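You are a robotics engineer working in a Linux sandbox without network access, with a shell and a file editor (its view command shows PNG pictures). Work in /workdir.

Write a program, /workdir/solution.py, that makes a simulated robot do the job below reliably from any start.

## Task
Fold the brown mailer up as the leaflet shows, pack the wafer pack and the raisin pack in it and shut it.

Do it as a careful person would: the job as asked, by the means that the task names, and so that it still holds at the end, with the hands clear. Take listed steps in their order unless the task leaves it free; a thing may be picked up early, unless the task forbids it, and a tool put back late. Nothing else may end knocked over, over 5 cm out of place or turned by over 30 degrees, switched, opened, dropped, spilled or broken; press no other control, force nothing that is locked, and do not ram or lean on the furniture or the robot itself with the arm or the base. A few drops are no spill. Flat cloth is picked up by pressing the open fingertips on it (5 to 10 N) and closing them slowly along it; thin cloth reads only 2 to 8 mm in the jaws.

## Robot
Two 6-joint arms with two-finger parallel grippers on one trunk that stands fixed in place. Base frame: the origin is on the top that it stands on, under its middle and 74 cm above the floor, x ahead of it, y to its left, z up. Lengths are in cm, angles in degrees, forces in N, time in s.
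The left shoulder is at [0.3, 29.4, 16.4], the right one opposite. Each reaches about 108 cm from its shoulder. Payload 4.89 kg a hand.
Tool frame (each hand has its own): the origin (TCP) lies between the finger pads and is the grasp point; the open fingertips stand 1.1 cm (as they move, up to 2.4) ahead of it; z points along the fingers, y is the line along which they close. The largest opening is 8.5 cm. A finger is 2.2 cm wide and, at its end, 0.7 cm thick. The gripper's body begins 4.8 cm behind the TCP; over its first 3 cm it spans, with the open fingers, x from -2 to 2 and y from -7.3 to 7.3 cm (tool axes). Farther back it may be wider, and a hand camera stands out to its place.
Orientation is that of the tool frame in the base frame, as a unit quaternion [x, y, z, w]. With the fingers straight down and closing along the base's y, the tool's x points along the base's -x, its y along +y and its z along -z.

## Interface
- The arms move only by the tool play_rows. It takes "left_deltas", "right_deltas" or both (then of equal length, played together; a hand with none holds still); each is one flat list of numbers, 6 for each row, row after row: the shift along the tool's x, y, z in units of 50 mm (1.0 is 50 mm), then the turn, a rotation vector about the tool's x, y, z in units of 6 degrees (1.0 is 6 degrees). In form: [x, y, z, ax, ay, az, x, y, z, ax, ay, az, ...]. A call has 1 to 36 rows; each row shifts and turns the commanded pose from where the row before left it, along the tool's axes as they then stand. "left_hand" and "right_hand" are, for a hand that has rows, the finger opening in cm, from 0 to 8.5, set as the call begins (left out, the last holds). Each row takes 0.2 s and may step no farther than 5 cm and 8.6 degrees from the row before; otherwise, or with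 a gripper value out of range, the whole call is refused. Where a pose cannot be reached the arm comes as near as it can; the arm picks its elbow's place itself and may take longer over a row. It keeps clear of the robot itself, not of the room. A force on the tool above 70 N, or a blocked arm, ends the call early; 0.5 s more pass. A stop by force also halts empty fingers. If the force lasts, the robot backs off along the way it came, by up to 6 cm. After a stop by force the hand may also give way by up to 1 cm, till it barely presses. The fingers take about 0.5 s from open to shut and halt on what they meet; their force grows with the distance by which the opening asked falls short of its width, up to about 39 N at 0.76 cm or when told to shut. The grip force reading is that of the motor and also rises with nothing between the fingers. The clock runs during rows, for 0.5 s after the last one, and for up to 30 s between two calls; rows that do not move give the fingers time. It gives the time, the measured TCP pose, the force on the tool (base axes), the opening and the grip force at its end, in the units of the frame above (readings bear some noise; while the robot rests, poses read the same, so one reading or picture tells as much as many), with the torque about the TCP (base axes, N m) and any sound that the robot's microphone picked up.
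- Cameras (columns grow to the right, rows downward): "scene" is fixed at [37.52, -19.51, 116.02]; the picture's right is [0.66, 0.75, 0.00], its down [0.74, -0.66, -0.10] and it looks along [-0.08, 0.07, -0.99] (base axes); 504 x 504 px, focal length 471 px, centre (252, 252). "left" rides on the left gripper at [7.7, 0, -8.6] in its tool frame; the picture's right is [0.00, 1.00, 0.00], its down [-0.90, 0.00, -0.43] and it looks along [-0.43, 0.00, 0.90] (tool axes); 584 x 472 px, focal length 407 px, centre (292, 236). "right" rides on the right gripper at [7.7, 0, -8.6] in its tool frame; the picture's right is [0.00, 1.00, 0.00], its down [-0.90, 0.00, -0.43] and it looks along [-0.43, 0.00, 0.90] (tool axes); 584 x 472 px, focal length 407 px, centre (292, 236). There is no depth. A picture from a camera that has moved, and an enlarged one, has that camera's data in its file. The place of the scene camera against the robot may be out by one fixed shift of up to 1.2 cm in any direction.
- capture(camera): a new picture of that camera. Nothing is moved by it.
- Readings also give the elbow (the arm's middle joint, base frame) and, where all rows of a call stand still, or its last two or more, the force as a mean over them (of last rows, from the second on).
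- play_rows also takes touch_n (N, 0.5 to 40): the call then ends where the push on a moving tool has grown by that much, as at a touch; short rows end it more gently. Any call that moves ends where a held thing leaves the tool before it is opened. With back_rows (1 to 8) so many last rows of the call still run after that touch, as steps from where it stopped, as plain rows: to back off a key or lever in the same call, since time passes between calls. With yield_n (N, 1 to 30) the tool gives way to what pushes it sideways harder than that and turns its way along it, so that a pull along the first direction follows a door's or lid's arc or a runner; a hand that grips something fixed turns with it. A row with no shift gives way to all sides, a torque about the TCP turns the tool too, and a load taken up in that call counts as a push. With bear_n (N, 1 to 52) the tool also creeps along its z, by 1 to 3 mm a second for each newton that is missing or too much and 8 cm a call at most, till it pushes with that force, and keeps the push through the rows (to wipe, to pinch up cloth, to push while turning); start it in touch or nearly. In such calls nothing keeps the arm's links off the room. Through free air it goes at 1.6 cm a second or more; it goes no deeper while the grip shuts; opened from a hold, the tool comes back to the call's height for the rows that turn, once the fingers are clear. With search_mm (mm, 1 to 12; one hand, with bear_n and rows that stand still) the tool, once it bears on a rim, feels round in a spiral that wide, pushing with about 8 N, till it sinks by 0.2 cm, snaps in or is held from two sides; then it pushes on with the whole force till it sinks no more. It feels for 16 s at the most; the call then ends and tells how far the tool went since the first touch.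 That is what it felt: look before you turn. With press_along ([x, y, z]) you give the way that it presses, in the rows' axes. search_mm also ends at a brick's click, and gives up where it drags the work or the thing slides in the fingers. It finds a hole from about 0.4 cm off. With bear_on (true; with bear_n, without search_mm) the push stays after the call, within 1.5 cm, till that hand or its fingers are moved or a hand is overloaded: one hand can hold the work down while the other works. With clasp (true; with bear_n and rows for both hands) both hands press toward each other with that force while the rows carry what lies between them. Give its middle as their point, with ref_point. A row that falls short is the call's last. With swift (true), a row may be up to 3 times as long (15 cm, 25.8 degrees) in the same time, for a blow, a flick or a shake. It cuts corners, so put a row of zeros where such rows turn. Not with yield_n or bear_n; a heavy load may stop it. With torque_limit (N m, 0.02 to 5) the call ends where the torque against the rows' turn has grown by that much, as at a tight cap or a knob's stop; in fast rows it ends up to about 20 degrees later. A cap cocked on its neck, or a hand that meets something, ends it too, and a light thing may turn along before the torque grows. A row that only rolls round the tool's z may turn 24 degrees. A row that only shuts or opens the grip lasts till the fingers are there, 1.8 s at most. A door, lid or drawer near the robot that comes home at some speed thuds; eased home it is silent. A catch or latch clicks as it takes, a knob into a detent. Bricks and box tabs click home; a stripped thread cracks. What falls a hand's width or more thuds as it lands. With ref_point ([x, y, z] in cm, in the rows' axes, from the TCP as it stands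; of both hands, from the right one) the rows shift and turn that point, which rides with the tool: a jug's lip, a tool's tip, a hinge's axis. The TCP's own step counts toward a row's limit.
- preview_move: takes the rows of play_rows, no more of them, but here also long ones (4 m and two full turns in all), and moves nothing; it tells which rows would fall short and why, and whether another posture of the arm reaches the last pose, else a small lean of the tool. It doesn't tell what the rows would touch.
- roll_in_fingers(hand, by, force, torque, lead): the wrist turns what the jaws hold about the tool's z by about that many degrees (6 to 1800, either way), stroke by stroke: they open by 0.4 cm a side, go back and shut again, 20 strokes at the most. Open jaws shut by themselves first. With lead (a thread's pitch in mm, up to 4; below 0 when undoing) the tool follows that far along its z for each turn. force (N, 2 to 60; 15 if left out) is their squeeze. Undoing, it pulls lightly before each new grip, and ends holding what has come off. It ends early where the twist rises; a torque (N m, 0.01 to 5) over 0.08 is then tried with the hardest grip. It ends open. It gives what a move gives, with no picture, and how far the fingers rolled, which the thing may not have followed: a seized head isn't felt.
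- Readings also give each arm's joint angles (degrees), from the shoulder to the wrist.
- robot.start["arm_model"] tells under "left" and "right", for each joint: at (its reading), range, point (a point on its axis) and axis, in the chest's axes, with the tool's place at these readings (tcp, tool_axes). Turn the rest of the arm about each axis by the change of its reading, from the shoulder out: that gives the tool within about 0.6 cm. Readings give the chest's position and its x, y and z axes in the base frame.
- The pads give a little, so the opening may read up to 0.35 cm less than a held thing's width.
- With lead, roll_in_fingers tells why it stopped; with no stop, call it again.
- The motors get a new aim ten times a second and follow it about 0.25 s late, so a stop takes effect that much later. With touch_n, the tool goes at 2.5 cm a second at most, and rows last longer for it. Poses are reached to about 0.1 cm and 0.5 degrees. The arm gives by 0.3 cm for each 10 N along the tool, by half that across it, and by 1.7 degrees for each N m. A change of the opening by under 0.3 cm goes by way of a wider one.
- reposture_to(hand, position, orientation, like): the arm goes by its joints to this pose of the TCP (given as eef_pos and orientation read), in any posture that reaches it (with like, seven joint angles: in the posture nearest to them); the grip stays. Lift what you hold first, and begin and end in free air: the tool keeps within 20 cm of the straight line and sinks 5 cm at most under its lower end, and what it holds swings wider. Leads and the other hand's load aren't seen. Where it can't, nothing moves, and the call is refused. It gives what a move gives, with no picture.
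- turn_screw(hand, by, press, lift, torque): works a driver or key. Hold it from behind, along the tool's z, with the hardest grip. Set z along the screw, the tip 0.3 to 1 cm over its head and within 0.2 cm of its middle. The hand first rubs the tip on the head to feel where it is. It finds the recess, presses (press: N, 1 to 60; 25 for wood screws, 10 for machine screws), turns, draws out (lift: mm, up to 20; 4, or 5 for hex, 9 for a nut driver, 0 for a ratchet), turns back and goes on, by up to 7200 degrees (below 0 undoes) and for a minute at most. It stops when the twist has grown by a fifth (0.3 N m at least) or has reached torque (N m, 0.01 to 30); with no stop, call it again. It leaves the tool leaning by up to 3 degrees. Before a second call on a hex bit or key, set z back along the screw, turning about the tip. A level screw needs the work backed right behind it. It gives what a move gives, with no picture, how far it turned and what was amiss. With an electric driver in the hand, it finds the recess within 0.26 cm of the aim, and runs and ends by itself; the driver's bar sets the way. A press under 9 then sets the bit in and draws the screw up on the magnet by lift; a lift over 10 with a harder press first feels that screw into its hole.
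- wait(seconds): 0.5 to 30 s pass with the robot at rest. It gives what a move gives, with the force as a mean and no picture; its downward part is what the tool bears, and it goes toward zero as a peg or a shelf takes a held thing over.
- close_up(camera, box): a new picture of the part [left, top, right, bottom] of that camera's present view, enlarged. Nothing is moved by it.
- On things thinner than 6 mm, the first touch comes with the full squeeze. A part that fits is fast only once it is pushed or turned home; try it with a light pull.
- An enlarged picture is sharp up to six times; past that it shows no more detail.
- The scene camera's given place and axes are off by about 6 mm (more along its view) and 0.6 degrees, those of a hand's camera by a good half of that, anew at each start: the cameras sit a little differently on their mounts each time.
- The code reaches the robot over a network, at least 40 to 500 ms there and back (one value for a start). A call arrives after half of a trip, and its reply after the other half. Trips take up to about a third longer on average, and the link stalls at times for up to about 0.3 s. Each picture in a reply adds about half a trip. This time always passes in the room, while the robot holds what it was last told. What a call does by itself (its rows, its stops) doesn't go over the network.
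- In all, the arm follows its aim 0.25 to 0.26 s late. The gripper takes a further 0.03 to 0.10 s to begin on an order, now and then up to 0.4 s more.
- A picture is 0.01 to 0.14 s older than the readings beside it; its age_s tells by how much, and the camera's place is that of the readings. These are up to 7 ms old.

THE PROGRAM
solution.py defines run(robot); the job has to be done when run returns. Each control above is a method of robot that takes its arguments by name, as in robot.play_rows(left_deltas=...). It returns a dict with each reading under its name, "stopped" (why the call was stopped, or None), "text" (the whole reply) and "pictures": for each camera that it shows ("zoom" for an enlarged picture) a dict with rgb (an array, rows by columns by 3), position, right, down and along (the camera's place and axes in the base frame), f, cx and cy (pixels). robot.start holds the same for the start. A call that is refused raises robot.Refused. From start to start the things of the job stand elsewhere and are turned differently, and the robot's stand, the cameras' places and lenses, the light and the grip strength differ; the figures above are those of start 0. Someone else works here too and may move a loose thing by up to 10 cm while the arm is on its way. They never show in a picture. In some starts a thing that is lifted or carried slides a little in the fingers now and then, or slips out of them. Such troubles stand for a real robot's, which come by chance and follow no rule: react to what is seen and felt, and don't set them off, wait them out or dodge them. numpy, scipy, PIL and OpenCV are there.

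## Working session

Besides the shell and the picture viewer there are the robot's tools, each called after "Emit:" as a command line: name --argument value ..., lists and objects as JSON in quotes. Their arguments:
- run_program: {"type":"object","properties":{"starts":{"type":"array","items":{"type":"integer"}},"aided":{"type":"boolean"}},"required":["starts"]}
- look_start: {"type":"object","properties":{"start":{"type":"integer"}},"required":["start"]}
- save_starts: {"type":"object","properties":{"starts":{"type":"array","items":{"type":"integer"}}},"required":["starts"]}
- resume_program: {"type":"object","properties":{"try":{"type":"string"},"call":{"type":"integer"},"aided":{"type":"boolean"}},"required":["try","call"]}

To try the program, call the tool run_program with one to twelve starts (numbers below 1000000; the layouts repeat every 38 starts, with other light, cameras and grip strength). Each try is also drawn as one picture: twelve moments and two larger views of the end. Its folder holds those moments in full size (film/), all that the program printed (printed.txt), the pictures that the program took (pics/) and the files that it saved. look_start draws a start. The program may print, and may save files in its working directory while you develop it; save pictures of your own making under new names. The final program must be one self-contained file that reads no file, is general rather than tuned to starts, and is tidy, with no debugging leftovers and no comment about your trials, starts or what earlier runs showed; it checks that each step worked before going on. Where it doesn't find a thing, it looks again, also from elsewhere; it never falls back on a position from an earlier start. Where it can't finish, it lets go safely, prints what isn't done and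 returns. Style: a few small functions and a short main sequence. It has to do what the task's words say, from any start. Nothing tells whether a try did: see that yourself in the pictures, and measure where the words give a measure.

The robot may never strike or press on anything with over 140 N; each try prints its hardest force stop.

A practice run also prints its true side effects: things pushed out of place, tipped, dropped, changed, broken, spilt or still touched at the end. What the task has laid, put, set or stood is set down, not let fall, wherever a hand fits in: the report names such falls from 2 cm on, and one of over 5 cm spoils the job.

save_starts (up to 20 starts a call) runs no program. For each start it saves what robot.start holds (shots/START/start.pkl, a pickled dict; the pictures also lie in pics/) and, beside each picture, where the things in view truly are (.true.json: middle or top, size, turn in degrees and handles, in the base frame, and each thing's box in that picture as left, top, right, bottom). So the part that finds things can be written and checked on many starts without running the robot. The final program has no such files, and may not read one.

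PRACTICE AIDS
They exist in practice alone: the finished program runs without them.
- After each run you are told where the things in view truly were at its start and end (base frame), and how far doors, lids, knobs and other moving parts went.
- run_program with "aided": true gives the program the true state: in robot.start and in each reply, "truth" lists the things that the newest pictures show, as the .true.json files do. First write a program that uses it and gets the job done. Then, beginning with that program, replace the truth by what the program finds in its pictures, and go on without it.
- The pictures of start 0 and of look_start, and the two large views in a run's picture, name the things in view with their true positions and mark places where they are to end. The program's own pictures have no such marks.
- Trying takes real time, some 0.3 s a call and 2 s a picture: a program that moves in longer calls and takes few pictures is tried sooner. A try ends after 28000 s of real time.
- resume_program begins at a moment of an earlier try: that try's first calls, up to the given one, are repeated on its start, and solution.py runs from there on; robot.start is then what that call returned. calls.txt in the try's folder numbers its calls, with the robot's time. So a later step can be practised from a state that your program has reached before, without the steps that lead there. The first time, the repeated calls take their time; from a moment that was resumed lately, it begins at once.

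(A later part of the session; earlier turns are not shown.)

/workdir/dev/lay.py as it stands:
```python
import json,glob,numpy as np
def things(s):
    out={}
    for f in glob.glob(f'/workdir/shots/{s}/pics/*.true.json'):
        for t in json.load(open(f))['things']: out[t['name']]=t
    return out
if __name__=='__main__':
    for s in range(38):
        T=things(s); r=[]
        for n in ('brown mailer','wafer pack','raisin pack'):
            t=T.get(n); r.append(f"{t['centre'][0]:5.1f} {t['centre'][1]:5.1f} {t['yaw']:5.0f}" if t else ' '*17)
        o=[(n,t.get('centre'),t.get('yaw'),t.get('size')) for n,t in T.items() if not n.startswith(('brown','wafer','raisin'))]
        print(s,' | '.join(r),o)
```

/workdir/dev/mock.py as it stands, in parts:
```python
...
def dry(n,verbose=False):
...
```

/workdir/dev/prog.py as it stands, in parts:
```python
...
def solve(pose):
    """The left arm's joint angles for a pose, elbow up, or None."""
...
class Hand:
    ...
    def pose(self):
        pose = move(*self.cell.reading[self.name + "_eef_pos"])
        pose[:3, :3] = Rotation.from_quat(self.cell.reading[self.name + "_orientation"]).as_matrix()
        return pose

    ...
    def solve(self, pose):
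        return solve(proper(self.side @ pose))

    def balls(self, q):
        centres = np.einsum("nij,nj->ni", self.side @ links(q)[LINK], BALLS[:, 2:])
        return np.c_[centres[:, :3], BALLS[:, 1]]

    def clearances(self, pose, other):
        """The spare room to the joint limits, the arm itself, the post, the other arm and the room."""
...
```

```bash
cd /workdir; sed -n 900,1090p dev/prog.py
```

```text
    heard, z = hand.grip(0)["text"] + hand.grip(1.05)["text"], 2.4
    for _ in range(12):
        if "click" not in heard:
            heard = hand.go(at(z), cm=0.2)["text"]
            if hand.force[2] < 30 or "click" in heard:
                z -= 0.4
            else:
                heard, z = hand.grip(0)["text"] + hand.grip(1.05)["text"], z - 0.15
    hand.go(at(3.5), cm=0.5, opening=3)
    hand.go(at(3.5) @ move(z=-7))
    check("click" in heard, "a side wall's tabs did not click home")


def fold_side(hand, held):
    fold_ears(hand, held)
    held = roll_side(hand, held)
    seat_tabs(hand, held)
    return held()


def take_over(hand, mailer):
    """This hand pinches the finished side wall at the mailer's +X, and the other one lets go."""
    pose = mailer @ FLIP_X @ WALL_HOLD
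    hand.travel(pose @ move(z=-7), 4, 14)
    hand.go(pose)
    hand.grip(0)
    check(0.7 < hand.opening < 1.3, "the jaws missed a side wall")
    if hand.other.opening > 0.2:
        hand.other.back_off(3)
    hand.other.rest()


def slide_box(hand, place, newtons=25):
    """The hand that pinches a side wall slides the box to the other hand's place for it, and holds it down."""
    mailer = hand.other.side @ flat(*place)
    if hand.force[2] > 8:
        hand.go(move(z=0.03 * hand.force[2]) @ hand.aim, cm=0.3, still=2)
    hand.aim = hand.pose
    hand.go(mailer @ WALL_HOLD, cm=2, deg=4)
    check(hand.opening > 0.7, "the box slipped from the jaws")
    if newtons:
        hand.press(newtons)
    return hand.holding(mailer)


# ---------------------------------------------------------------- the lid

# The middle between the fingertips, across the open lid and out of its plane, while a wing is folded.
WING = [(16, -3.2), (11.9, -3.2), (12, -1.2), (11.7, 0.7), (10.5, 2.3), (8.4, 3.2), (6.5, 3.3), (5.5, 2.5)]
BRACE = move(8.85, 0, 6.9) @ down(0, 0, 24) @ move(1.1) @ tips((0, 0, 0), np.eye(4), 8.5)


def lid(mailer, slope):
    """The frame of the lid, with its origin on the hinge, when it stands so far above level."""
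    return mailer @ move(0, 5.65, HINGE[1]) @ rx(84) @ move(y=6.28) @ rx(96 - slope)


def fold_wing(hand, held):
    """Folds a wing flat onto the lid, from where it springs back to square."""
    frame = lid(held(), 114)

    def at(x, out, opening=5):
        return frame @ tips((x, 4.9, out - opening / 2), rz(112) @ rx(-90), opening)
    hand.travel(at(*WING[0]), 5)
    hand.go(*[at(*key) for key in WING[1:]], cm=1)
    for opening in 3, 1.5, 0.8:
        hand.go(at(5.3, opening / 2 + 0.15, opening), cm=0.5, opening=opening)
    hand.cell.wait(2)
    hand.go(*[at(*key) for key in (*WING[:4:-1], (13, 3.2))], cm=0.8, opening=5)


def fold_tuck_flap(hand, held):
    crease = lid(held(), 116) @ move(4.5, 10.96)

    def at(angle, out=1.2):
        return crease @ rx(angle) @ tips((0, out, 0), rx(90))
    hand.travel(at(0, 8), 7, 30)
    hand.go(at(0))
    hand.grip(0)
    check(hand.opening > 0.1, "the jaws missed the tuck flap")
    hand.go(*map(at, (20, 40, 60, 80, 100, 112)), cm=1.5)
    hand.cell.wait(2)
    hand.go(*map(at, (100, 85, 65)), cm=1.5)
    hand.grip(3.4)
    hand.go(at(65, 7.5), move(z=8) @ at(65, 7.5))


def straddle(mailer, slope, lag):
    """One fingertip on the lid and one on the flap, bent past square; the tool lags behind the lid. Also gives the opening."""
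    opening = 3.2 * polar(105)[1] / polar(lag)[0]
    corner = lid(mailer, slope) @ move(2, 11.11, -0.15)
    return corner @ tips((0, *3.2 * polar(105)), rx(90 - lag), opening, 1), opening


def shut(hand, mailer):
    """The other hand braces a side wall's rim; this one swings the lid down with the flap held in, and presses it home."""
    def pressing(slope, steepness=90):
        return lid(mailer, slope) @ tips((2, 7.2, -0.15), rx(90 + slope - steepness), 4.4, -1)
    hand.make_way()
    hand.other.travel(move(z=0.5) @ mailer @ FLIP_X @ BRACE, 8.5)
    hand.other.press(30)
    pose, opening = straddle(mailer, 116, 5)
    hand.travel(pose @ move(z=-6), opening, 30)
    hand.go(pose, cm=1)
    for slope, lag in (95, 5), (75, 15), (55, 25), (35, 35), (18, 45):
        pose, opening = straddle(mailer, slope, lag)
        hand.go(straddle(mailer, slope + 9, lag - 5)[0], pose, cm=1.2, opening=opening)
    hand.go(pressing(14, 75), pressing(10), cm=0.7, deg=5)
    hand.go(pressing(-0.5), cm=0.4, still=5)
    hand.go(move(z=4) @ hand.aim, cm=0.8)


# ---------------------------------------------------------------- packing

def look_into(hand, mailer, name):
    """The pack's place in the box's frame, or None where it isn't seen there."""
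    seen = spot_pack(hand.cell.look(hand.name), name, 1.2)
    place = seen and (inv(mailer) @ seen[0])[:2, 3]
    return place if seen and (abs(place) < (7, 5)).all() else None


def put_in(cell, mailer, name, y, slid):
    """Brings the pack in over a side wall, sets it down at y and slides it back from there."""
    def place(x, y):
        return (*(mailer @ move(x, y))[:2, 3], unflat(mailer)[2])
    for _ in range(3):
        side = np.sign((inv(mailer) @ find_pack(cell, name))[0, 3])
        hand, grasp, span, way = pick(cell, name, [[place(20 * side, -4), place(0, -4)]], True)
        over, spot = way[-1] @ grasp, move(*mailer[:2, 1] * (y + 4), 0.3) @ way[-1] @ grasp
        poses = [move(z=3) @ hand.aim] + [frame @ grasp for frame in way[:5]] + [move(z=9) @ way[4] @ move(z=-3) @ grasp]
        if carry(hand, span, poses + [move(z=9) @ over, move(z=8.5) @ spot]) and set_down(hand, spot, span):
            hand.go(move(*mailer[:2, 1] * slid, 0.1) @ hand.aim, cm=0.5)
        hand.grip(span + 0.8)
        hand.go(raised(hand.aim, 10), raised(over, 12))
        if look_into(hand, mailer, name) is not None:
            return hand
    raise Failure(f"the {name} pack is not in the box")


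def push_back(hand, mailer):
    """Pushes the wafer pack to the back of the box, where the open jaws don't fit."""
    def at(y, z):
        return mailer @ tips((0, y, z), down(-90, 90, 5))
    hand.travel(at(-3.7, 9), 0, 27)
    hand.go(at(-3.7, 0.9), cm=2)
    hand.go(at(-0.7, 0.9), at(-2.5, 2), cm=0.7)
    hand.go(at(-3.7, 10))


def pack_box(cell, mailer):
    cell.box = np.c_[placed(mailer, np.array([(x, y, z) for x in (-5, 0, 5) for y, z in ((0, 2), (7, 10), (9, 16))])), [6] * 9]
    for hand in cell.hands:
        hand.make_way()
    push_back(put_in(cell, mailer, "wafer", 0, 0), mailer)
    put_in(cell, mailer, "raisin", -2.7, 0.9)


# ---------------------------------------------------------------- the job

def fold_box(near, mailer, flap_is_flat):
    """Folds the walls, the sides and the lid's flaps; returns the box's frame, with +X toward the far hand."""
    far, x = near.other, 27 if flap_is_flat else 22
    mailer = raise_front_wall(near, raise_back_wall(near, mailer, flap_is_flat)) @ FLIP_X
    far.rest()
    take_over(far, fold_side(far, hold(near, mailer, FLOOR_HOLD, opening=0)))
    fold_side(near, slide_box(far, (x, -16, 89)))
    near.rest()
    held = slide_box(far, (x, -7, 50))
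    fold_wing(near, held)
    take_over(near, held())
    held = slide_box(near, (x, -7, 50))
    fold_wing(far, held)
    fold_tuck_flap(far, held)
    far.make_way()
    mailer = slide_box(near, (min(x, 25), 4, 65), 0)()
    near.back_off(3)
    return mailer


def run(robot):
    cell = Cell(robot)
    near, mailer, flap_is_flat = fetch(cell)
    mailer = fold_box(near, mailer, flap_is_flat)
    pack_box(cell, mailer if np.linalg.det(mailer) > 0 else mailer @ FLIP_X)
    shut(near.other, mailer)
    for hand in near.other, near:
        hand.make_way()
```

```bash
cd /workdir; cat dev/main.py; python dev/lay.py | cut -c1-170
```

```text
import sys; sys.path.insert(0,'/workdir/dev')
from seq import *
from plan import *
def mir(M,h):
    """the mailer's frame with +X toward that hand"""
    return M if (M[1,0]>0)==(h=='left') else M@FLIPX
def rest(h): return T(down(90),(30,25,28)) if h=='left' else T(down(-90),(30,-25,28))
def follow(b,h,M):
    p=b.pose(h)[:3,3]
    return lambda:T(p=(b.pose(h)[:3,3]-p)*(1,1,0))@M
def hold_base(b,h,M,x,y,cam=-90,ln=0,high=27):
    G=M@tipped(lean(cam,cam,ln),(x,y,0.3+1.1*np.sin(np.radians(ln))),(0,0,tipz(8.5)))
    travel(b,h,up(0.5)@G,8.5,high); press(b,h,40); b.show('held',[h]); return follow(b,h,M)
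def land(b,h,at,high):
    """sets the fingertip on the table just beyond the card's edge"""
    x=0.45; travel(b,h,at(x,1.3),5,high)
    for _ in range(6):
        b.go(**{h:at(x,0.7)}); r=b.go(**{h:at(x,-0.3)},cm=0.12,kw=dict(touch_n=3))
        z=b.pose(h)[2,3]-at(x,0)[2,3]; b.show(f'landed {x:.2f} {z:.2f} {bool(r["stopped"])}',[h])
        if r['stopped'] and z<0.18: return x,z
        b.go(**{h:at(x,0.7)}); x+=0.35 if r['stopped'] else -0.3
    raise RuntimeError('no edge')
def scoop(b,h,F,c,L,high=27,N=16):
    for _ in range(3):
        at=lambda x,z:pad(F,c,(L+x,z),6)
        x,z=land(b,h,at,high); high=1; f=0
        b.go(**{h:at(x,z-0.06)}); b.go(**{h:at(x-1.6,z-0.06)},cm=0.15,kw=dict(touch_n=8)); b.show('touch',[h])
        x=F[:3,0]@(b.cmd[h][:3,3]-at(0,0)[:3,3])
        for _ in range(5):
            x-=min(0.5,(N+1-f)/21)
            b.play({h:b.line(h,at(x,z-0.06),0.2)+[at(x,z-0.06)]*2}); f=b.force(h)@F[:3,0]; b.show(f'pressed {x:.2f}',[h])
            if f>N-1.5 or b.pose(h)[2,3]-at(0,z)[2,3]>0.2: break
        if f<N-1.5: continue
        P=f/21; F=F@T(p=(x+P,0,0)); print('edge',round(x+P,2))
        arc=lambda a,r:pad(F,c,(0,z+0.12)+r*cs(a)+0.12*cs(a-90),6)
        b.play({h:[arc(a,L-np.interp(a,(0,10,30,68),(P,P+0.12,P+0.12,0.7*P))) for a in (2,5,8,11,14,17,20,26,32,38,44,50,56,62,68)]}); b.show('arc',[h])
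        held=np.linalg.norm(b.force(h))>3
        b.go(**{h:[arc(66,L+0.8),arc(45,L+1.3),arc(20,L+1.1)]+[edge_at(F,c,(0,HZ),L,25)]*int(held)},cm=1.5); b.show('again',[h])
        if held: return F
    raise RuntimeError('no scoop')
def take(b,h,F,c,L,over=()):
    b.go(**{h:[edge_at(F,c,(0,HZ),L,a) for a in (37,50,62,74,85,*over)]},cm=1.2); b.show('up',[h])
    if over: b.wait(3); b.show('waited',[h])
    G=pad(F,c,(0,HZ+L-2.6),0,0.3,0)
    b.go(**{h:[edge_at(F,c,(0,HZ),L,a) for a in (*over[-2::-1],85,62)]+[G]},cm=1.5); b.show('centred',[h]); grip(b,h,0,3); b.show('pinched',[h])
    assert b.last[h+'_opening']>0.1
    return G
def crease_pose(F,cam,ln,a,r=4.8):
    half=1.1 if cam==0 else 0.7
    p=np.array((0,HZ))+r*cs(a)+(0.15+half*abs(np.sin(np.radians(a+ln))))*cs(a-90)
    return F@tipped(lean(cam,0,ln),(p[0],0,p[1]))
def crease(b,h,wall,cam,leans,top=156):
    """wall(): the hinge's frame as it is now"""
    P=lambda a:crease_pose(wall(),cam,np.interp(a,(100,135),leans),a)
    b.go(**{h:[P(a) for a in (55,70,85,100,115,130,140) if a>90 or cam]},cm=1.2); b.show('140',[h])
    a=top
    for _ in range(5):
        b.play({h:b.line(h,P(a),0.3)+[P(a)]*3}); e=(np.linalg.inv(wall())@b.pose(h)-np.linalg.inv(wall())@P(top))[[0,2],3]@cs(top-90)
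        b.show(f'top {a:.0f} short {np.degrees(e/4.8):.1f}',[h])
        if e<0.12 or np.linalg.norm(b.force(h))>40: break
        a+=min(5,np.degrees(e/4.8)+1)
    b.wait(2); b.show('waited',[h])
    b.go(**{h:[P(a) for a in (145,130,115,100,85,70)]},cm=1.5); b.show('creased',[h])
def swung(F,deg): return F@T(p=(0,0,HZ))@T(Ry(-deg))@T(p=(0,0,-HZ))@np.linalg.inv(F)
def fetch(b,A,B,M,L):
    W=mir(M,A)
    hold_base(b,B,W,-4,6,180,20,12)
    F=scoop(b,A,W@flat(6,-5.65,-90),1,6.22,12); G=take(b,A,F,1,6.22)
    carry(b,A,B,F,G,L)
def carry(b,A,B,F,G,L):
    b.wait(2); G=swung(F,-36)@G; b.go(cm=1,deg=5,**{A:G}); b.show('relaxed',[A])
    travel(b,B,T(down(-90),(25,-12,15)),high=15)
    b.go(cm=1.5,deg=4,**{A:L@np.linalg.inv(b.mailer())@G}); b.show('at L')
    grip(b,A,4); b.go(**{A:b.cmd[A]@T(p=(0,0,-5))}); travel(b,A,up(14)@pad(mir(L,A)@flat(-3,22.89,90),-1,(6.66,0),6),high=15); b.show('let go')
def back_wall(b,A,B,M):
    W=hold_base(b,B,mir(M,A),-3.5,-2.5,-90,35,15); W0=W()
    F=scoop(b,A,W0@flat(-3,22.89,90),-1,5.66,15); G=take(b,A,F,-1,5.66)
    K=lambda l:T(p=W0[:3,:3]@(0,*(17.24*cs(l)-(17.24,0))))@G
    b.go(cm=1.5,**{A:[K(l) for l in (10,20,35,55,75,88,100,108)]}); b.show('lifted'); b.wait(3)
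    b.go(cm=2,**{A:[K(l) for l in (88,75,65)]}); grip(b,A,5); b.shift(A,(0,0,7)); b.show('free',[A])
    return back_push(b,A,W)
def back_push(b,A,W):
    X0=-5; S=lambda y,z,ln=12:W()@tipped(lean(90,90,ln),(X0,y,z))
    travel(b,A,S(26,9),0,26); b.go(**{A:[S(24,4.5),S(18,4.5,5)]},cm=2); b.show('behind',[A]); b.go(**{A:S(10,4.5,0)},cm=2); b.show('behind',[A])
    crease(b,A,lambda:W()@flat(X0,5.65,90),0,(0,30))
    b.go(**{A:[S(19,4.5,0),S(24,9),S(24,26)]}); b.show('out')
    return W()
def front_crease(b,A,B,W):
    W=hold_base(b,B,W,-16.5,0,180,20,27); wall=lambda:W()@flat(-2,-5.65,-90)
    travel(b,A,crease_pose(wall(),90,20,25,7),0,30); crease(b,A,wall,90,(20,20)); b.shift(A,(0,0,10)); b.show('front done')
def opening(b):
    M=b.mailer(); A,B='left','right'
    for h in H: travel(b,h,rest(h))
    fetch(b,A,B,M,flat(27,16,84))
    W=back_wall(b,A,B,b.mailer()); front_crease(b,A,B,W)

def tilt(out,front,cam=0): return Rx(front)@Ry(out)@down(cam)
BACK_EAR=[(14.7,11,1.8,38,10,0),(12.9,11,1.5,43,9,0),(13.0,7.8,1.5,45,6,0),(13.3,6.2,1.7,46,8,0),(13.1,4.2,1.9,45,18,-12),(12.0,2.6,2.1,36,26,-40),(10.4,1.9,2.2,24,26,-70),(8.8,1.9,2.2,18,25,-90),(7.3,2.5,2.2,18,23,-90),(6.4,3.8,2.2,18,22,-90)]
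FRONT_EAR=[(10.6,-10.6,1.3,5,24,-90),(11.0,-8.8,1.3,5,24,-90),(12.8,-6.9,1.3,10,20,-90),(13.3,-4.8,1.4,16,14,-90),(12.4,-2.8,1.6,20,6,-90),(10.2,-2.0,2.4,20,0,-90),(9,-1.9,3,18,-2,-90),(7.5,-2.3,3,17,-4,-90),(6.6,-3.3,3,17,-6,-90)]
def keys(K): return [tipped(tilt(o,f,c),(x,y,z)) for x,y,z,o,f,c in K]
def ears(b,h,W,high=27):
    for K,via in ((keys(BACK_EAR),(0,0,0)),(keys(FRONT_EAR),(0,0,0))):
        travel(b,h,W()@T(p=via)@K[0],0,high); b.show('ear start',[h]); high=11
        b.go(cm=1.2,**{h:[W()@k for k in K[:5]]}); b.show('ear',[h]); b.go(cm=1.2,**{h:[W()@k for k in K[5:]]}); b.show('ear',[h]); b.wait(2); b.show('ear',[h])
        b.go(cm=1.5,**{h:[W()@k for k in (K[-2],K[-3],K[-4],up(6)@K[-4])]}); b.show('ear done',[h])
def hold_floor(b,h,M):
    W=mir(M,OTHER[h]); G=W@tipped(tilt(-25,12,-90),(-6.5,-1,0.9))
    travel(b,h,up(0.5)@G,0,27); press(b,h,40); b.show('held',[h])
    return follow(b,h,W)
ROLL=[(0,37),(0,50),(4,65),(15,85),(32,102),(50,120),(70,140),(84,154)]
def roll_pose(W,al,th):
    return edge_at(W@flat(9.33,-0.2,0),-1,np.array((0,HZ))+6.98*cs(al),6.17,th)
CURL=[(19.5,13,10),(19.3,8.3,10),(15.2,8.6,10),(10.6,9.8,15),(7.7,8.6,22),(6.9,7.3,25),(6.6,5.8,15),(7.0,4.7,5)]
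def seat_pose(z): return tipped(lean(-90,-90,36),(9.0,3.0,z))
def raise_side(b,h,W):
    W0=W(); F=scoop(b,h,W0@flat(16.31,-0.2,0),-1,6.17,14); e=(np.linalg.inv(W0)@F)[0,3]-16.31
    V=lambda:W()@T(p=(e,0,0))
    b.go(cm=0.9,**{h:[roll_pose(V(),*k) for k in ROLL]}); b.show('rolled',[h]); b.wait(1)
    b.go(cm=2,**{h:[V()@jawo(x,z,5,5) for x,z in ((9,13),(14,14.5),(21,14))]}); b.show('off',[h])
    return V
def curl_side(b,h,W):
    b.go(grip={h:4.3},**{h:[W()@jaw(*k,4.3) for k in CURL[:2]]})
    for k in CURL[2:]: b.go(cm=0.8,**{h:W()@jaw(*k,4.3)}); b.show(str(k),[h])
    for o,z in ((3.2,4.2),(2.2,3.9),(1.4,3.7),(0,3.6)):
        b.go(cm=0.3,grip={h:o},**{h:W()@jawc(9.05,z,0,o)}); b.show(f'o {o}',[h])
def seat_side(b,h,W):
    grip(b,h,2); b.go(cm=0.8,deg=5,**{h:W()@seat_pose(3.2)}); grip(b,h,0,3); b.show('leaned',[h]); grip(b,h,1.05,3); z=2.4
    for k in range(12):
        r=b.go(cm=0.2,**{h:W()@seat_pose(z)}); b.show(f'seat {z:.1f}',[h])
        if 'click' in r['text']: break
        if b.force(h)[2]<30: z-=0.4
        else:
            r=grip(b,h,0,3); b.show('pinch',[h])
            if 'click' in r['text']: break
            r=grip(b,h,1.05,3); z-=0.15
            if 'click' in r['text']: break
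    b.go(cm=0.5,grip={h:3},**{h:W()@seat_pose(3.5)}); b.go(**{h:W()@seat_pose(3.5)@T(p=(0,0,-7))}); b.show('seated')
def station(h): return flat(27,-16,89) if h=='left' else flat(27,16,91)

GRASP=tipped(lean(90,-90,30),(9.0,0.3,2.2))
def let_go(b,h):
    if b.last[h+'_opening']>0.2: grip(b,h,3,3); sync(b,h); b.go(**{h:b.cmd[h]@T(p=(0,0,-7))})
    travel(b,h,rest(h))
def hold_side(b,h,W,S,n=25):
    travel(b,h,W@GRASP@T(p=(0,0,-7)),4,14); b.go(**{h:W@GRASP}); grip(b,h,0,3); b.show('side pinched',[h])
    let_go(b,OTHER[h])
    b.go(cm=2,deg=4,**{h:mir(S,h)@GRASP}); press(b,h,n); b.show('at S',[h])
    return follow(b,h,mir(S,OTHER[h]))
def side(b,h,W):
    ears(b,h,W); W=raise_side(b,h,W); curl_side(b,h,W); seat_side(b,h,W); return W()
def lid_frame(W,lid=-18,bw=84): return W@T(Rx(bw),(0,5.65,HZ))@T(Rx(lid),(0,6.28,0))
def wing_pose(x,n,o=5,s=4.9,beta=22):
    R=aim((*-cs(beta),0),(*cs(beta+90),0))
    return tipped(R,(x,s,n-o/2),(0,0,tipz(o)))
WING=[(16,-3.2),(11.9,-3.2),(12,-1.2),(11.7,0.7),(10.5,2.3),(8.4,3.2),(6.5,3.3),(5.5,2.5)]
def wing(b,h,W,high=27):
    F=lid_frame(W()); travel(b,h,F@wing_pose(*WING[0]),5,high)
    for k in WING[1:]: b.go(cm=1,**{h:F@wing_pose(*k)}); b.show(f'wing {k}',[h])
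    for o in (3,1.5,0.8): b.go(cm=0.5,grip={h:o},**{h:F@wing_pose(5.3,o/2+0.15,o)}); b.show(f'wing o {o}',[h])
    b.wait(2); b.show('waited',[h])
    b.go(cm=0.8,grip={h:5},**{h:[F@wing_pose(*k) for k in ((5.5,2.5),(6.5,3.3),(8.4,3.2),(13,3.2))]}); b.show('wing done')

def wing_station(h): return flat(27,-7,50) if h=='left' else flat(27,7,130)
ALONG=aim((0,-1,0),(1,0,0))
def corner(W,lid): return lid_frame(W,lid)@T(p=(4.5,10.96,0))
def flap_pose(C,th,s,n=0,o=0.3): return C@T(Rx(th))@tipped(ALONG,(0,s,n),(0,0,tipz(o)))
def flap(b,h,W,lid=-21):
    C=corner(W(),lid); travel(b,h,flap_pose(C,0,8,0,7),7,30); b.go(**{h:flap_pose(C,0,1.2,0,0.3)}); b.show('over flap',[h]); grip(b,h,0,3); b.show('flap pinched',[h])
    b.go(cm=1.5,**{h:[flap_pose(C,a,1.2) for a in (20,40,60,80,100,108)]}); b.show('flap',[h])
    b.wait(2); b.go(cm=1.5,**{h:[flap_pose(C,a,1.2) for a in (100,85,65)]}); b.show('flap',[h]); grip(b,h,3.4); b.show('flap',[h])
    b.go(**{h:[flap_pose(C,65,7.5),up(8)@flap_pose(C,65,7.5)]})
BRACE=tipped(lean(0,0,24),(8.85,0,6.9),(-1.1,0,tipz(8.5)))
def brace(b,h,W):
    travel(b,h,mir(W,h)@up(0.5)@BRACE,8.5,16); press(b,h,30); b.show('braced',[h])
def straddle(W,e,k,tf=105,d=3.2,x=2):
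    """the pose and the opening with one fingertip on the lid (e above level) and one on the flap; the tool stands k behind the lid's plane"""
    C=lid_frame(W,96-e)@T(p=(x,11.11,-0.15)); o=d*np.sin(np.radians(tf))/np.cos(np.radians(k))
    return C@tipped(Rx(-k)@ALONG,(0,*(d*cs(tf))),(0,o/2*np.sign(ALONG[2,1]),tipz(o))),o
def on_lid(W,e,w,o,d=3.9,x=2):
    return lid_frame(W,96-e)@tipped(Rx(e-w)@ALONG,(x,11.11-d,-0.15),(0,-o/2*np.sign(ALONG[2,1]),tipz(o)))
def shut(b,h,W):
    G,o=straddle(W,116,5); travel(b,h,G@T(p=(0,0,-6)),o,30); b.show('above',[h]); b.go(cm=1,**{h:G}); b.show('straddled',[h])
    for E,k in (((105,95),5),((85,75),15),((65,55),25),((45,35),35),((25,18),45)):
        b.go(cm=1.2,grip={h:straddle(W,0,k)[1]},**{h:[straddle(W,e,k-5*(i==0))[0] for i,e in enumerate(E)]}); b.show(f'e {E[-1]}',[h])
    b.go(cm=0.7,deg=5,**{h:on_lid(W,16,90,4.4)}); b.show('let flap go',[h])
    b.go(cm=0.7,grip={h:8},**{h:on_lid(W,14,90,8)}); b.show('let flap go',[h])
    for e in (8,4,0,-3): b.go(cm=0.4,**{h:on_lid(W,e,90,8)}); b.show(f'e {e}',[h])
    b.wait(2); b.shift(h,(0,0,10)); b.show('shut'); b.wait(5); b.show('later')
0  20.2  -4.2   116 |  24.1 -45.0   150 |  14.6  26.0    54 []
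1  21.0   3.2    86 |  19.1 -32.2   162 |  12.1  28.7    75 []
2  23.4   1.5    79 |   4.3 -23.6  -137 |  12.0  24.4     4 []
3  11.4  12.9   -92 |  32.3  46.7    67 |                   [('mailer leaflet', [51.6, 21.2, 13.3], -78.0, [42.0, 19.3, 26.5])]
4  25.2  -0.4    95 |  21.2 -43.3   131 |  23.7  37.1    -5 []
5  29.7  -0.6    94 |  29.3 -33.9   156 |  23.6  42.6  -154 []
6  16.3   7.2    84 |  22.5 -25.5   172 |  19.5  36.7   -61 []
7  28.4   5.2    69 |  23.8 -33.2    87 |  24.9  32.3   -28 []
8  11.8   9.8   -91 |  23.8  39.0  -170 |  13.7 -24.8    22 [('mailer leaflet', [52.1, 10.2, 13.3], -99.0, [42.0, 19.3, 26.5])]
9  20.3  -1.1   121 |  10.4 -27.7   -47 |  14.4  24.7   116 []
10  22.7   3.5   108 |  20.3 -25.2  -175 |  27.8  35.8  -163 []
11  28.1   8.2    95 |   8.0 -26.7  -161 |  14.5  29.9    90 []
12  17.0   4.3    89 |  26.9 -27.5    26 |  17.8  36.5   130 []
13  24.7   9.5   107 |  22.8 -32.3  -167 |  20.8  39.0     1 []
14  16.5   0.3    68 |  16.3 -31.7    69 |  13.4  21.3   166 []
15  18.4   9.5    58 |  22.1 -26.5   -86 |                   []
16  23.0   4.9    79 |  11.3 -26.0    72 |  -0.5  26.5   141 []
17   5.0 -21.1  -128 |   6.8  12.9  -156 |                   [('mailer leaflet', [45.8, -7.5, 13.3], -78.0, [42.0, 19.3, 26.5])]
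18   0.0  17.4   -70 |  25.1  51.0   156 |  22.7 -19.8    79 [('mailer leaflet', [47.2, 11.3, 13.3], -81.0, [42.0, 19.3, 26.5])]
19  24.2   1.6    71 |                   |  24.1  29.0   -84 []
20  22.7   1.0    64 |  28.6 -32.3   163 |  32.0  32.5   119 []
21  22.1  -6.1    68 |   3.9 -26.9   -88 |  23.5  37.3  -160 []
22  23.7 -12.0    75 |  33.2 -38.3   -79 |  22.5  30.6    48 []
23  15.1   5.6    68 |   0.9 -26.5   -56 |  20.6  37.6   -91 []
24  27.5  -6.3    77 |                   |  23.0  33.6   -99 []
25  24.4   2.2   116 |  15.3 -26.8   129 |  28.5  36.5   -52 []
26  24.1   9.4   114 |  15.4 -23.7    71 |                   []
27   3.6  21.3  -107 |  26.7  40.0    22 |  13.0  -6.1    10 [('mailer leaflet', [48.4, 2.0, 13.3], -89.0, [42.0, 19.3, 26.5])]
28  22.5   5.2   107 |   9.9 -26.2  -124 |  24.6  38.6   135 []
29  24.9  11.2    88 |   7.1 -21.7    42 |  19.8  40.1   130 []
30  18.6  10.0    75 |  13.8 -21.3    91 |                   []
31  24.1  -3.3    82 |  27.8 -35.1    61 |  18.7  28.5   177 []
32  20.1  -4.6    98 |  -0.3 -29.1   -40 |   2.2  27.4   -69 []
33   0.9  17.6  -107 |  29.2  49.3    37 |   7.9 -20.4    50 [('mailer leaflet', [46.0, 3.1, 13.3], -89.0, [42.0, 19.3, 26.5])]
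34  16.9 -11.1   110 |  15.7 -62.7   -44 |  23.0  13.1    12 []
35   7.6  18.0   -62 |  23.8  54.4   173 |  27.4 -16.0   150 [('mailer leaflet', [47.1, 7.4, 13.3], -96.0, [42.0, 19.3, 26.5])]
36  12.8  -6.9   -96 |  13.1  26.3   158 |  20.6 -40.7    24 [('mailer leaflet', [52.6, -10.2, 13.3], -101.0, [42.0, 19.3, 26.5])]
37   3.6 -20.9   -77 |  23.9  19.9   163 |  21.0 -39.1    71 [('mailer leaflet', [44.5, -11.6, 13.3], -90.0, [42.0, 19.3, 26.5])]
```

View /workdir/start0/pics/000_scene.png

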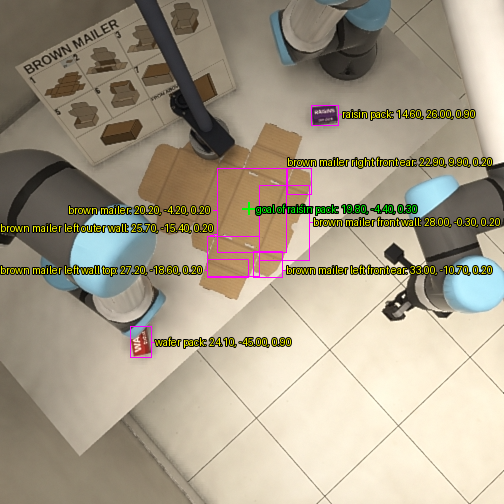

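```bash
cd /workdir; cat > /tmp/dbg.py <<'E'
import sys; sys.path.insert(0,'/workdir/dev')
import mock, prog
from prog import *
np.set_printoptions(precision=1,suppress=True,linewidth=160)
route=Hand.route
def r(s,start,goal,height):
    o=s.other.balls(s.other.joints)
    c=s.clearances(goal,o)
    if c.min()<-3: print(s.name,'goal',goal[:3,3],goal[:3,2],c,s.solve(goal),'other',s.other.pose[:3,3],s.other.joints)
    return route(s,start,goal,height)
Hand.route=r
mock.dry(int(sys.argv[1]))
E
python /tmp/dbg.py 5; python /tmp/dbg.py 0; cat dev/plan.py; cat dev/seq.py
```

```text
right goal [  0.1 -15.8  16. ] [ 0.1  0.  -1. ] [20.5  6.7  7.3 21.7 -0.8 -8.1 98.   5.4] [ 78.6 -33.7 141.5 109.6  95.7 -17.4] other [ 29.7 -12.2   1.6] [  42.6   35.2   95.4  105.7   64.5 -137.1]
5 FAIL a pose is out of the right arm's reach @fold_box>raise_back_wall>scoop>travel>r>route>chk 130s 51 calls cpu 3 wP:r15 drag r | 
right goal [  0.1 -15.8  16. ] [ 0.1  0.  -1. ] [20.5  6.7  7.3 21.7 -0.8 -8.1 98.   5.4] [ 78.6 -33.7 141.5 109.6  95.7 -17.4] other [ 29.7 -12.2   1.6] [  42.6   35.2   95.4  105.7   64.5 -137.1]
0 FAIL a pose is out of the right arm's reach @fold_box>raise_back_wall>scoop>travel>r>route>chk 104s 37 calls cpu 1 drag r | 
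import sys; sys.path.insert(0,'/workdir/dev')
from lib import *
# link, from, to, radius
CAPS=[(0,(0,0,-14),(0,0,2),6),(1,(0,10,0),(0,-2,0),6),(1,(0,0,0),(0,0,40),5),(2,(0,-14,0),(0,-2,0),5.5),(2,(0,0,1),(0,0,39),3.8),
      (3,(0,2,0),(0,-12,0),4),(3,(-1,-12.7,0),(11,-12.7,0),4),(5,(0,0,-26.2),(0,0,-14.2),4),(5,(0,0,-14),(0,0,-8),3.75),
      (5,(0,-4.3,-6.3),(0,4.3,-6.3),2.2),(5,(8.1,0,-9.6),(8,0,-9.7),2),(5,(0,0,-5),(0,0,1),2),(5,(-3.7,0,-9.6),(-3.6,0,-9.6),1)]
_B=[(k,r,*p,1) for k,a,b,r in CAPS for p in np.linspace(a,b,int(np.linalg.norm(np.subtract(a,b))/2)+2)]
_B=np.array(_B); LINK=_B[:,0].astype(int); RAD=_B[:,1]; LOC=_B[:,2:]
POSTB=np.array([(0,0,z,5 if z<=10 else 2) for z in range(0,100,2)],float)
def balls(h,q):
    F=np.array(chain('left',q)); P=np.einsum('nij,nj->ni',F[LINK],LOC)[:,:3]
    return np.c_[P*(1,1 if h=='left' else -1,1),RAD]
def gap(A,B): return (np.linalg.norm(A[:,None,:3]-B[None,:,:3],axis=2)-A[:,None,3]-B[None,:,3]).min()
def room(h,q,other):
    """least clearance of an arm posture, less the margins"""
    if q is None or (q<LIM[:,0]+2).any() or (q>LIM[:,1]-1).any(): return -9
    A=balls(h,q)
    return min(gap(A[LINK>=3],A[LINK<=1])-4.2,gap(A,POSTB)-2,gap(A,other)-4.5)
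def route(h,q0,q1,other,floor):
    def least(qs):
        Q=np.vstack([np.linspace(a,b,int(np.abs(a-b).max()/6)+2) for a,b in zip(qs,qs[1:])])
        m=9
        for q in Q:
            m=min(m,room(h,q,other),(balls(h,q)[LINK>=3]@(0,0,1,-1)).min()-floor)
            if m<need: break
        return m
    need=min(0.5,room(h,q0,other),room(h,q1,other))-0.3
    if room(h,q1,other)<-1.5: raise RuntimeError(f'goal out of reach {q1} {room(h,q1,other)}')
    if least([q0,q1])>=need: return [q1]
    rng=np.random.default_rng(0)
    for k in range(600):
        via=q0+(q1-q0)*rng.uniform(0.1,0.9,6)+rng.normal(size=6)*(5+k/15)*(1,1,1,1,0.4,0.4)
        if room(h,via,other)>=need and least([q0,via,q1])>=need: return [via,q1]
    raise RuntimeError('no route')
OTHER={'left':'right','right':'left'}
def raised(G,z): G=proper(G).copy(); G[2,3]=max(G[2,3],z); return G
def travel(b,h,G,o=None,high=27):
    """up, across by the joints and down to G"""
    sync(b,h); G=proper(G); B=raised(G,high)
    if b.cmd[h][2,3]<high-1: b.go(cm=4.8,**{h:raised(b.cmd[h],high)}); sync(b,h)
    other=balls(OTHER[h],b.q(OTHER[h])); q=ik(h,b.cmd[h]); rows=[]
    for g in route(h,q,ik(h,B),other,high-5):
        n=1
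        while True:
            seg=[fk(h,q+(g-q)*k/n) for k in range(n+1)]
            if all(nsteps(u,v,4.8,8.3)==1 for u,v in zip(seg,seg[1:])): break
            n+=1
        rows+=seg[1:]; q=g
    b.play({h:rows+b.line(h,G,4,start=B)},grip={} if o is None else {h:o})
import sys; sys.path.insert(0,'/workdir/dev')
from fold import *
def flat(x,y,yaw): return T(Rz(yaw),(x,y,0))
def pad(F,c,p,ln=5,o=5,which=1):
    """tool across a crease: F has its origin on the crease and the flap along x; which: 1 outer tip, 0 middle, -1 inner tip at p=(x,z)"""
    R=lean(90*c,0,ln)
    return F@tipped(R,(p[0],0,p[1]),(0,which*o/2*np.sign(R[0,1]),tipz(o)))
def edge_at(F,c,hinge,L,th,lap=2.2,o=5):
    return pad(F,c,np.asarray(hinge)+0.15*cs(th-90)+L*cs(th)-lap*cs(max(th,85)),5,o)
def scoop(b,h,F,c,L,P=0.5,N=14):
    """lifts the flap's edge with one pad, then takes it anew 2.2 cm up the pad; returns F moved onto the felt crease"""
    b.jgo(grip={h:5},**{h:pad(F,c,(L+1.0,10))}); b.go(**{h:pad(F,c,(L+1.0,1.0))}); sync(b,h); settle(b,h,pad(F,c,(L+1.0,0.06)),0.15)
    r=b.go(**{h:pad(F,c,(L-1.0,0.06))},cm=0.15,kw=dict(touch_n=4))
    e=F[:3,0]@(b.pose(h)[:3,3]-pad(F,c,(L,0))[:3,3]); print('edge off',round(e,2),bool(r['stopped'])); F=F@T(p=(e,0,0))
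    arc=lambda a,r:pad(F,c,(0,HZ)+r*cs(a)+0.16*cs(a-90))
    for _ in range(3):
        b.play({h:b.line(h,arc(0,L-P),0.2)+[arc(0,L-P)]*2}); f=b.force(h)@F[:3,0]; b.show(f'pressed {P:.2f}',[h])
        if f>N-2.5: break
        P=min(P*N/max(f,1),P+0.5)
    b.play({h:[arc(a,L-np.interp(a,(30,68),(P,0.7*P))) for a in (2,5,8,11,14,17,20,26,32,38,44,50,56,62,68)]}); b.show('arc',[h])
    b.go(**{h:[arc(66,L+0.8),arc(45,L+1.3),arc(20,L+1.1),edge_at(F,c,(0,HZ),L,25)]},cm=1.5); b.show('again',[h])
    return F
def take(b,h,F,c,L):
    """from the scoop on to a pinch on the upright flap"""
    b.go(**{h:[edge_at(F,c,(0,HZ),L,a) for a in (37,50,62,74,85)]},cm=1); b.show('up',[h])
    G=pad(F,c,(0,HZ+L-2.6),0,0.3,0)
    b.go(**{h:[edge_at(F,c,(0,HZ),L,62),G]},cm=1); b.show('centred',[h]); grip(b,h,0,3); b.show('pinched',[h])
    assert b.last[h+'_opening']>0.1
    return G
def hold_base(b,h,M,x,y,cam=-90,ln=0):
    G=M@tipped(lean(cam,cam,ln),(x,y,0.3+1.1*np.sin(np.radians(ln))),(0,0,tipz(8.5)))
    hold_down(b,h,G,8.5); b.show('held',[h])
```

```bash
cd /workdir; cat dev/top.py dev/sheet.py; ls /tmp/*.png pics | head -50; python - <<'E'
import pickle,numpy as np
for s in range(38):
    d=pickle.load(open(f'shots/{s}/start.pkl','rb'))
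    p=d['pictures']['scene']
    print(s,np.round(d['left_eef_pos']),np.round(d['right_eef_pos']),np.round(d['left_elbow']),np.round(d['right_elbow']),np.round(p['position']),round(p['f']))
E
```

```text
import sys; sys.path.insert(0,'/workdir/dev')
import cv2, numpy as np
from lay import things
half=[(0,-11.87),(9,-11.87),(9,-11.75),(11.7,-11.5),(14.05,-10.05),(14.05,-5.9),(9.3,-5.85),(15.63,-5.78),(16.3,-5.35),(22.5,-5.1),(22.5,5.1),(16.3,5.35),(15.63,5.78),(9.3,5.85),(14.1,5.95),(14.1,10.05),(11.7,11.5),(9,11.75),(8.45,11.93),(8.22,12.15),(9.5,12.55),(10.9,13.4),(12.3,14.8),(13.65,16.7),(13.65,20.2),(8.45,22.2),(8.45,22.89),(7.95,22.89),(7.95,27),(6.4,28.55),(0,28.55)]
OUT=np.array(half+[(-x,y) for x,y in half[::-1]])
def place(P,x,y,yaw):
    c,s=np.cos(np.radians(yaw)),np.sin(np.radians(yaw)); return P@np.array([[c,s],[-s,c]])+(x,y)
def rect(a,b): return np.array([(-a,-b),(a,-b),(a,b),(-a,b)])/2
K=2.4
def px(P): P=np.atleast_2d(P); return np.round(np.stack([(70-P[:,1])*K,(65-P[:,0])*K],1)).astype(np.int32)
def view(s,extra=None):
    im=np.full((int(95*K),int(140*K),3),255,np.uint8)
    for x in range(-20,65,10): cv2.line(im,tuple(px((x,70))[0]),tuple(px((x,-70))[0]),(225,225,225))
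    for y in range(-60,70,10): cv2.line(im,tuple(px((65,y))[0]),tuple(px((-30,y))[0]),(225,225,225))
    for n,t in things(s).items():
        if n=='brown mailer': cv2.fillPoly(im,[px(place(OUT,*t['centre'][:2],t['yaw']))],(110,160,200))
        elif n in('wafer pack','raisin pack','mailer leaflet'): cv2.fillPoly(im,[px(place(rect(*t['size'][:2]),*t['centre'][:2],t['yaw']))],{'w':(0,0,220),'r':(160,0,120),'m':(150,150,150)}[n[0]])
    for c,r in (((0,0),5),((6,42),7.5),((6,-42),7.5)): cv2.circle(im,tuple(px(c)[0]),int(r*K),(0,0,0),1)
    if extra is not None: cv2.polylines(im,[px(place(OUT,*extra))],True,(0,140,0))
    cv2.putText(im,str(s),(4,16),0,0.6,(0,0,0),2); cv2.rectangle(im,(0,0),(im.shape[1]-1,im.shape[0]-1),(0,0,0))
    return im
if __name__=='__main__':
    ims=[view(int(s)) for s in sys.argv[1:]]
    while len(ims)%4: ims.append(ims[0]*0)
    cv2.imwrite('/tmp/a.png',np.vstack([np.hstack(ims[i:i+4]) for i in range(0,len(ims),4)]))
import sys,glob
from PIL import Image
out=sys.argv[1]; cols=int(sys.argv[2]); sc=float(sys.argv[3]); fs=sys.argv[4:]
ims=[Image.open(f).convert('RGB') for f in fs]
w=int(max(i.width for i in ims)*sc); h=int(max(i.height for i in ims)*sc)
W=Image.new('RGB',(w*cols,h*((len(ims)+cols-1)//cols)))
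for k,i in enumerate(ims): W.paste(i.resize((int(i.width*sc),int(i.height*sc)),Image.LANCZOS),((k%cols)*w,(k//cols)*h))
W.save(out); print(fs)
/tmp/a.png
/tmp/a1.png
/tmp/a2.png
/tmp/b.png
/tmp/m0.png
/tmp/m12.png
/tmp/m24.png
/tmp/m36.png

pics:
0 [56.  4. 26.] [ 27. -77.  31.] [17. 36. 57.] [  5. -32.  58.] [ 38. -20. 116.] 471
1 [41. 64. 36.] [ 55. -24.  32.] [-0. 33. 58.] [  7. -41.  59.] [ 50. -10. 147.] 692
2 [57. 27. 29.] [ 54. -14.  34.] [ 8. 41. 59.] [ 11. -40.  58.] [ 52.  -2. 138.] 692
3 [31. 78. 26.] [47.  4. 25.] [ 5. 36. 58.] [ 15. -34.  57.] [-15. -35.  98.] 447
4 [57. 21. 24.] [ 44. -67.  32.] [12. 40. 59.] [  3. -37.  59.] [ 37. -11. 119.] 494
5 [50. 25. 29.] [ 64. -24.  25.] [ 2. 42. 59.] [ 16. -40.  57.] [ 50.  -7. 105.] 458
6 [22. 78. 28.] [47. -1. 34.] [ 6. 30. 57.] [ 12. -37.  58.] [ 61. -46.  74.] 470
7 [63. 37. 33.] [ 54. -13.  30.] [13. 42. 58.] [ 11. -40.  58.] [ 62.  17. 108.] 586
8 [15. 66. 34.] [38.  6. 32.] [12. 16. 50.] [ 11. -37.  58.] [-35. -26.  81.] 533
9 [52. 20. 28.] [ 40. -64.  40.] [ 7. 41. 59.] [  0. -33.  58.] [41. 36. 99.] 643
10 [52. 37. 34.] [56. -8. 32.] [ 1. 41. 59.] [ 14. -38.  58.] [ 64. -55.  68.] 639
11 [35. 70. 26.] [ 44. -52.  28.] [ 2. 32. 57.] [ -4. -35.  58.] [ 46.  -0. 123.] 692
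12 [23. 75. 26.] [55. -8. 33.] [ 5. 28. 56.] [ 14. -38.  58.] [ 33. -11. 112.] 450
13 [19. 76. 34.] [56. -6. 34.] [ 7. 27. 56.] [ 15. -37.  58.] [ 43.   8. 116.] 537
14 [63. 21. 25.] [ 51. -23.  27.] [17. 40. 57.] [  5. -41.  59.] [ 35. -15. 108.] 445
15 [23. 91. 24.] [47. -0. 27.] [ 7. 44. 59.] [ 13. -37.  58.] [ 41.  36. 122.] 341
16 [66. 43. 24.] [56. -7. 32.] [16. 44. 57.] [ 15. -38.  58.] [ 83. -49.  76.] 692
17 [47. -9. 34.] [ 21. -93.  27.] [17. 32. 56.] [  7. -45.  59.] [-19.  20.  95.] 514
18 [20. 79. 32.] [47.  9. 28.] [ 7. 30. 57.] [ 17. -32.  56.] [-26.   6. 144.] 692
19 [62. 28. 27.] [ 63. -27.  26.] [14. 41. 58.] [ 15. -41.  58.] [ 55. 131. 116.] 692
20 [51. 22. 29.] [ 66. -22.  27.] [ 5. 41. 59.] [ 19. -40.  57.] [ 34.   7. 106.] 382
21 [52. 22. 24.] [ 40. -64.  37.] [ 6. 41. 59.] [  0. -33.  58.] [ 88.  52. 119.] 622
22 [47. -1. 27.] [ 43. -45.  27.] [14. 36. 58.] [ -6. -36.  57.] [103.  64.  90.] 584
23 [18. 78. 24.] [ 44. -47.  27.] [ 7. 30. 57.] [ -5. -36.  57.] [ 37.   1. 128.] 620
24 [55. 10. 32.] [ 40. -70.  28.] [13. 39. 58.] [  3. -36.  58.] [81. 51. 65.] 429
25 [62. 30. 33.] [ 55. -10.  30.] [13. 42. 58.] [ 13. -39.  58.] [ 79. -53.  64.] 458
26 [26. 90. 33.] [56. -4. 31.] [ 7. 43. 59.] [ 17. -36.  57.] [ 48.   8. 117.] 484
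27 [15. 80. 26.] [47.  9. 34.] [ 8. 30. 57.] [ 17. -32.  56.] [-17.  13. 109.] 638
28 [23. 76. 24.] [ 55. -10.  30.] [ 6. 29. 57.] [ 14. -38.  58.] [ 53.  20. 112.] 551
29 [15. 79. 29.] [38.  6. 34.] [ 8. 29. 57.] [ 11. -37.  58.] [102. -52.  87.] 624
30 [21. 92. 30.] [47.  3. 27.] [ 7. 44. 59.] [ 14. -35.  58.] [ 41.  25. 119.] 500
31 [64. 18. 24.] [ 68. -42.  27.] [19. 39. 57.] [ 18. -44.  57.] [ 40.   0. 114.] 459
32 [44. 52. 27.] [ 62. -44.  30.] [-3. 35. 57.] [ 11. -43.  59.] [ 35.  -8. 123.] 587
33 [21. 79. 32.] [47.  3. 31.] [ 7. 30. 57.] [ 14. -36.  58.] [ -8. -30.  97.] 454
34 [47. -1. 30.] [ 30. -77.  34.] [14. 36. 58.] [  4. -34.  58.] [107.  92.  99.] 692
35 [21. 79. 24.] [47.  4. 29.] [ 6. 31. 57.] [ 15. -35.  57.] [-55. -32. 111.] 692
36 [56. -0. 31.] [ 17. -79.  34.] [19. 34. 56.] [  8. -29.  57.] [-10.  -1.  82.] 246
37 [47. -3. 26.] [ 15. -79.  30.] [15. 35. 57.] [  8. -29.  57.] [-28.  28.  86.] 526
```

```bash
cd /workdir; python dev/sheet.py /tmp/a.png 5 0.72 $(for s in $(seq 0 19); do echo shots/$s/pics/*_scene.png; done) >/dev/null; python dev/sheet.py /tmp/b.png 5 0.72 $(for s in $(seq 20 37); do echo shots/$s/pics/*_scene.png; done) >/dev/null
```

```text
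(no output)
```

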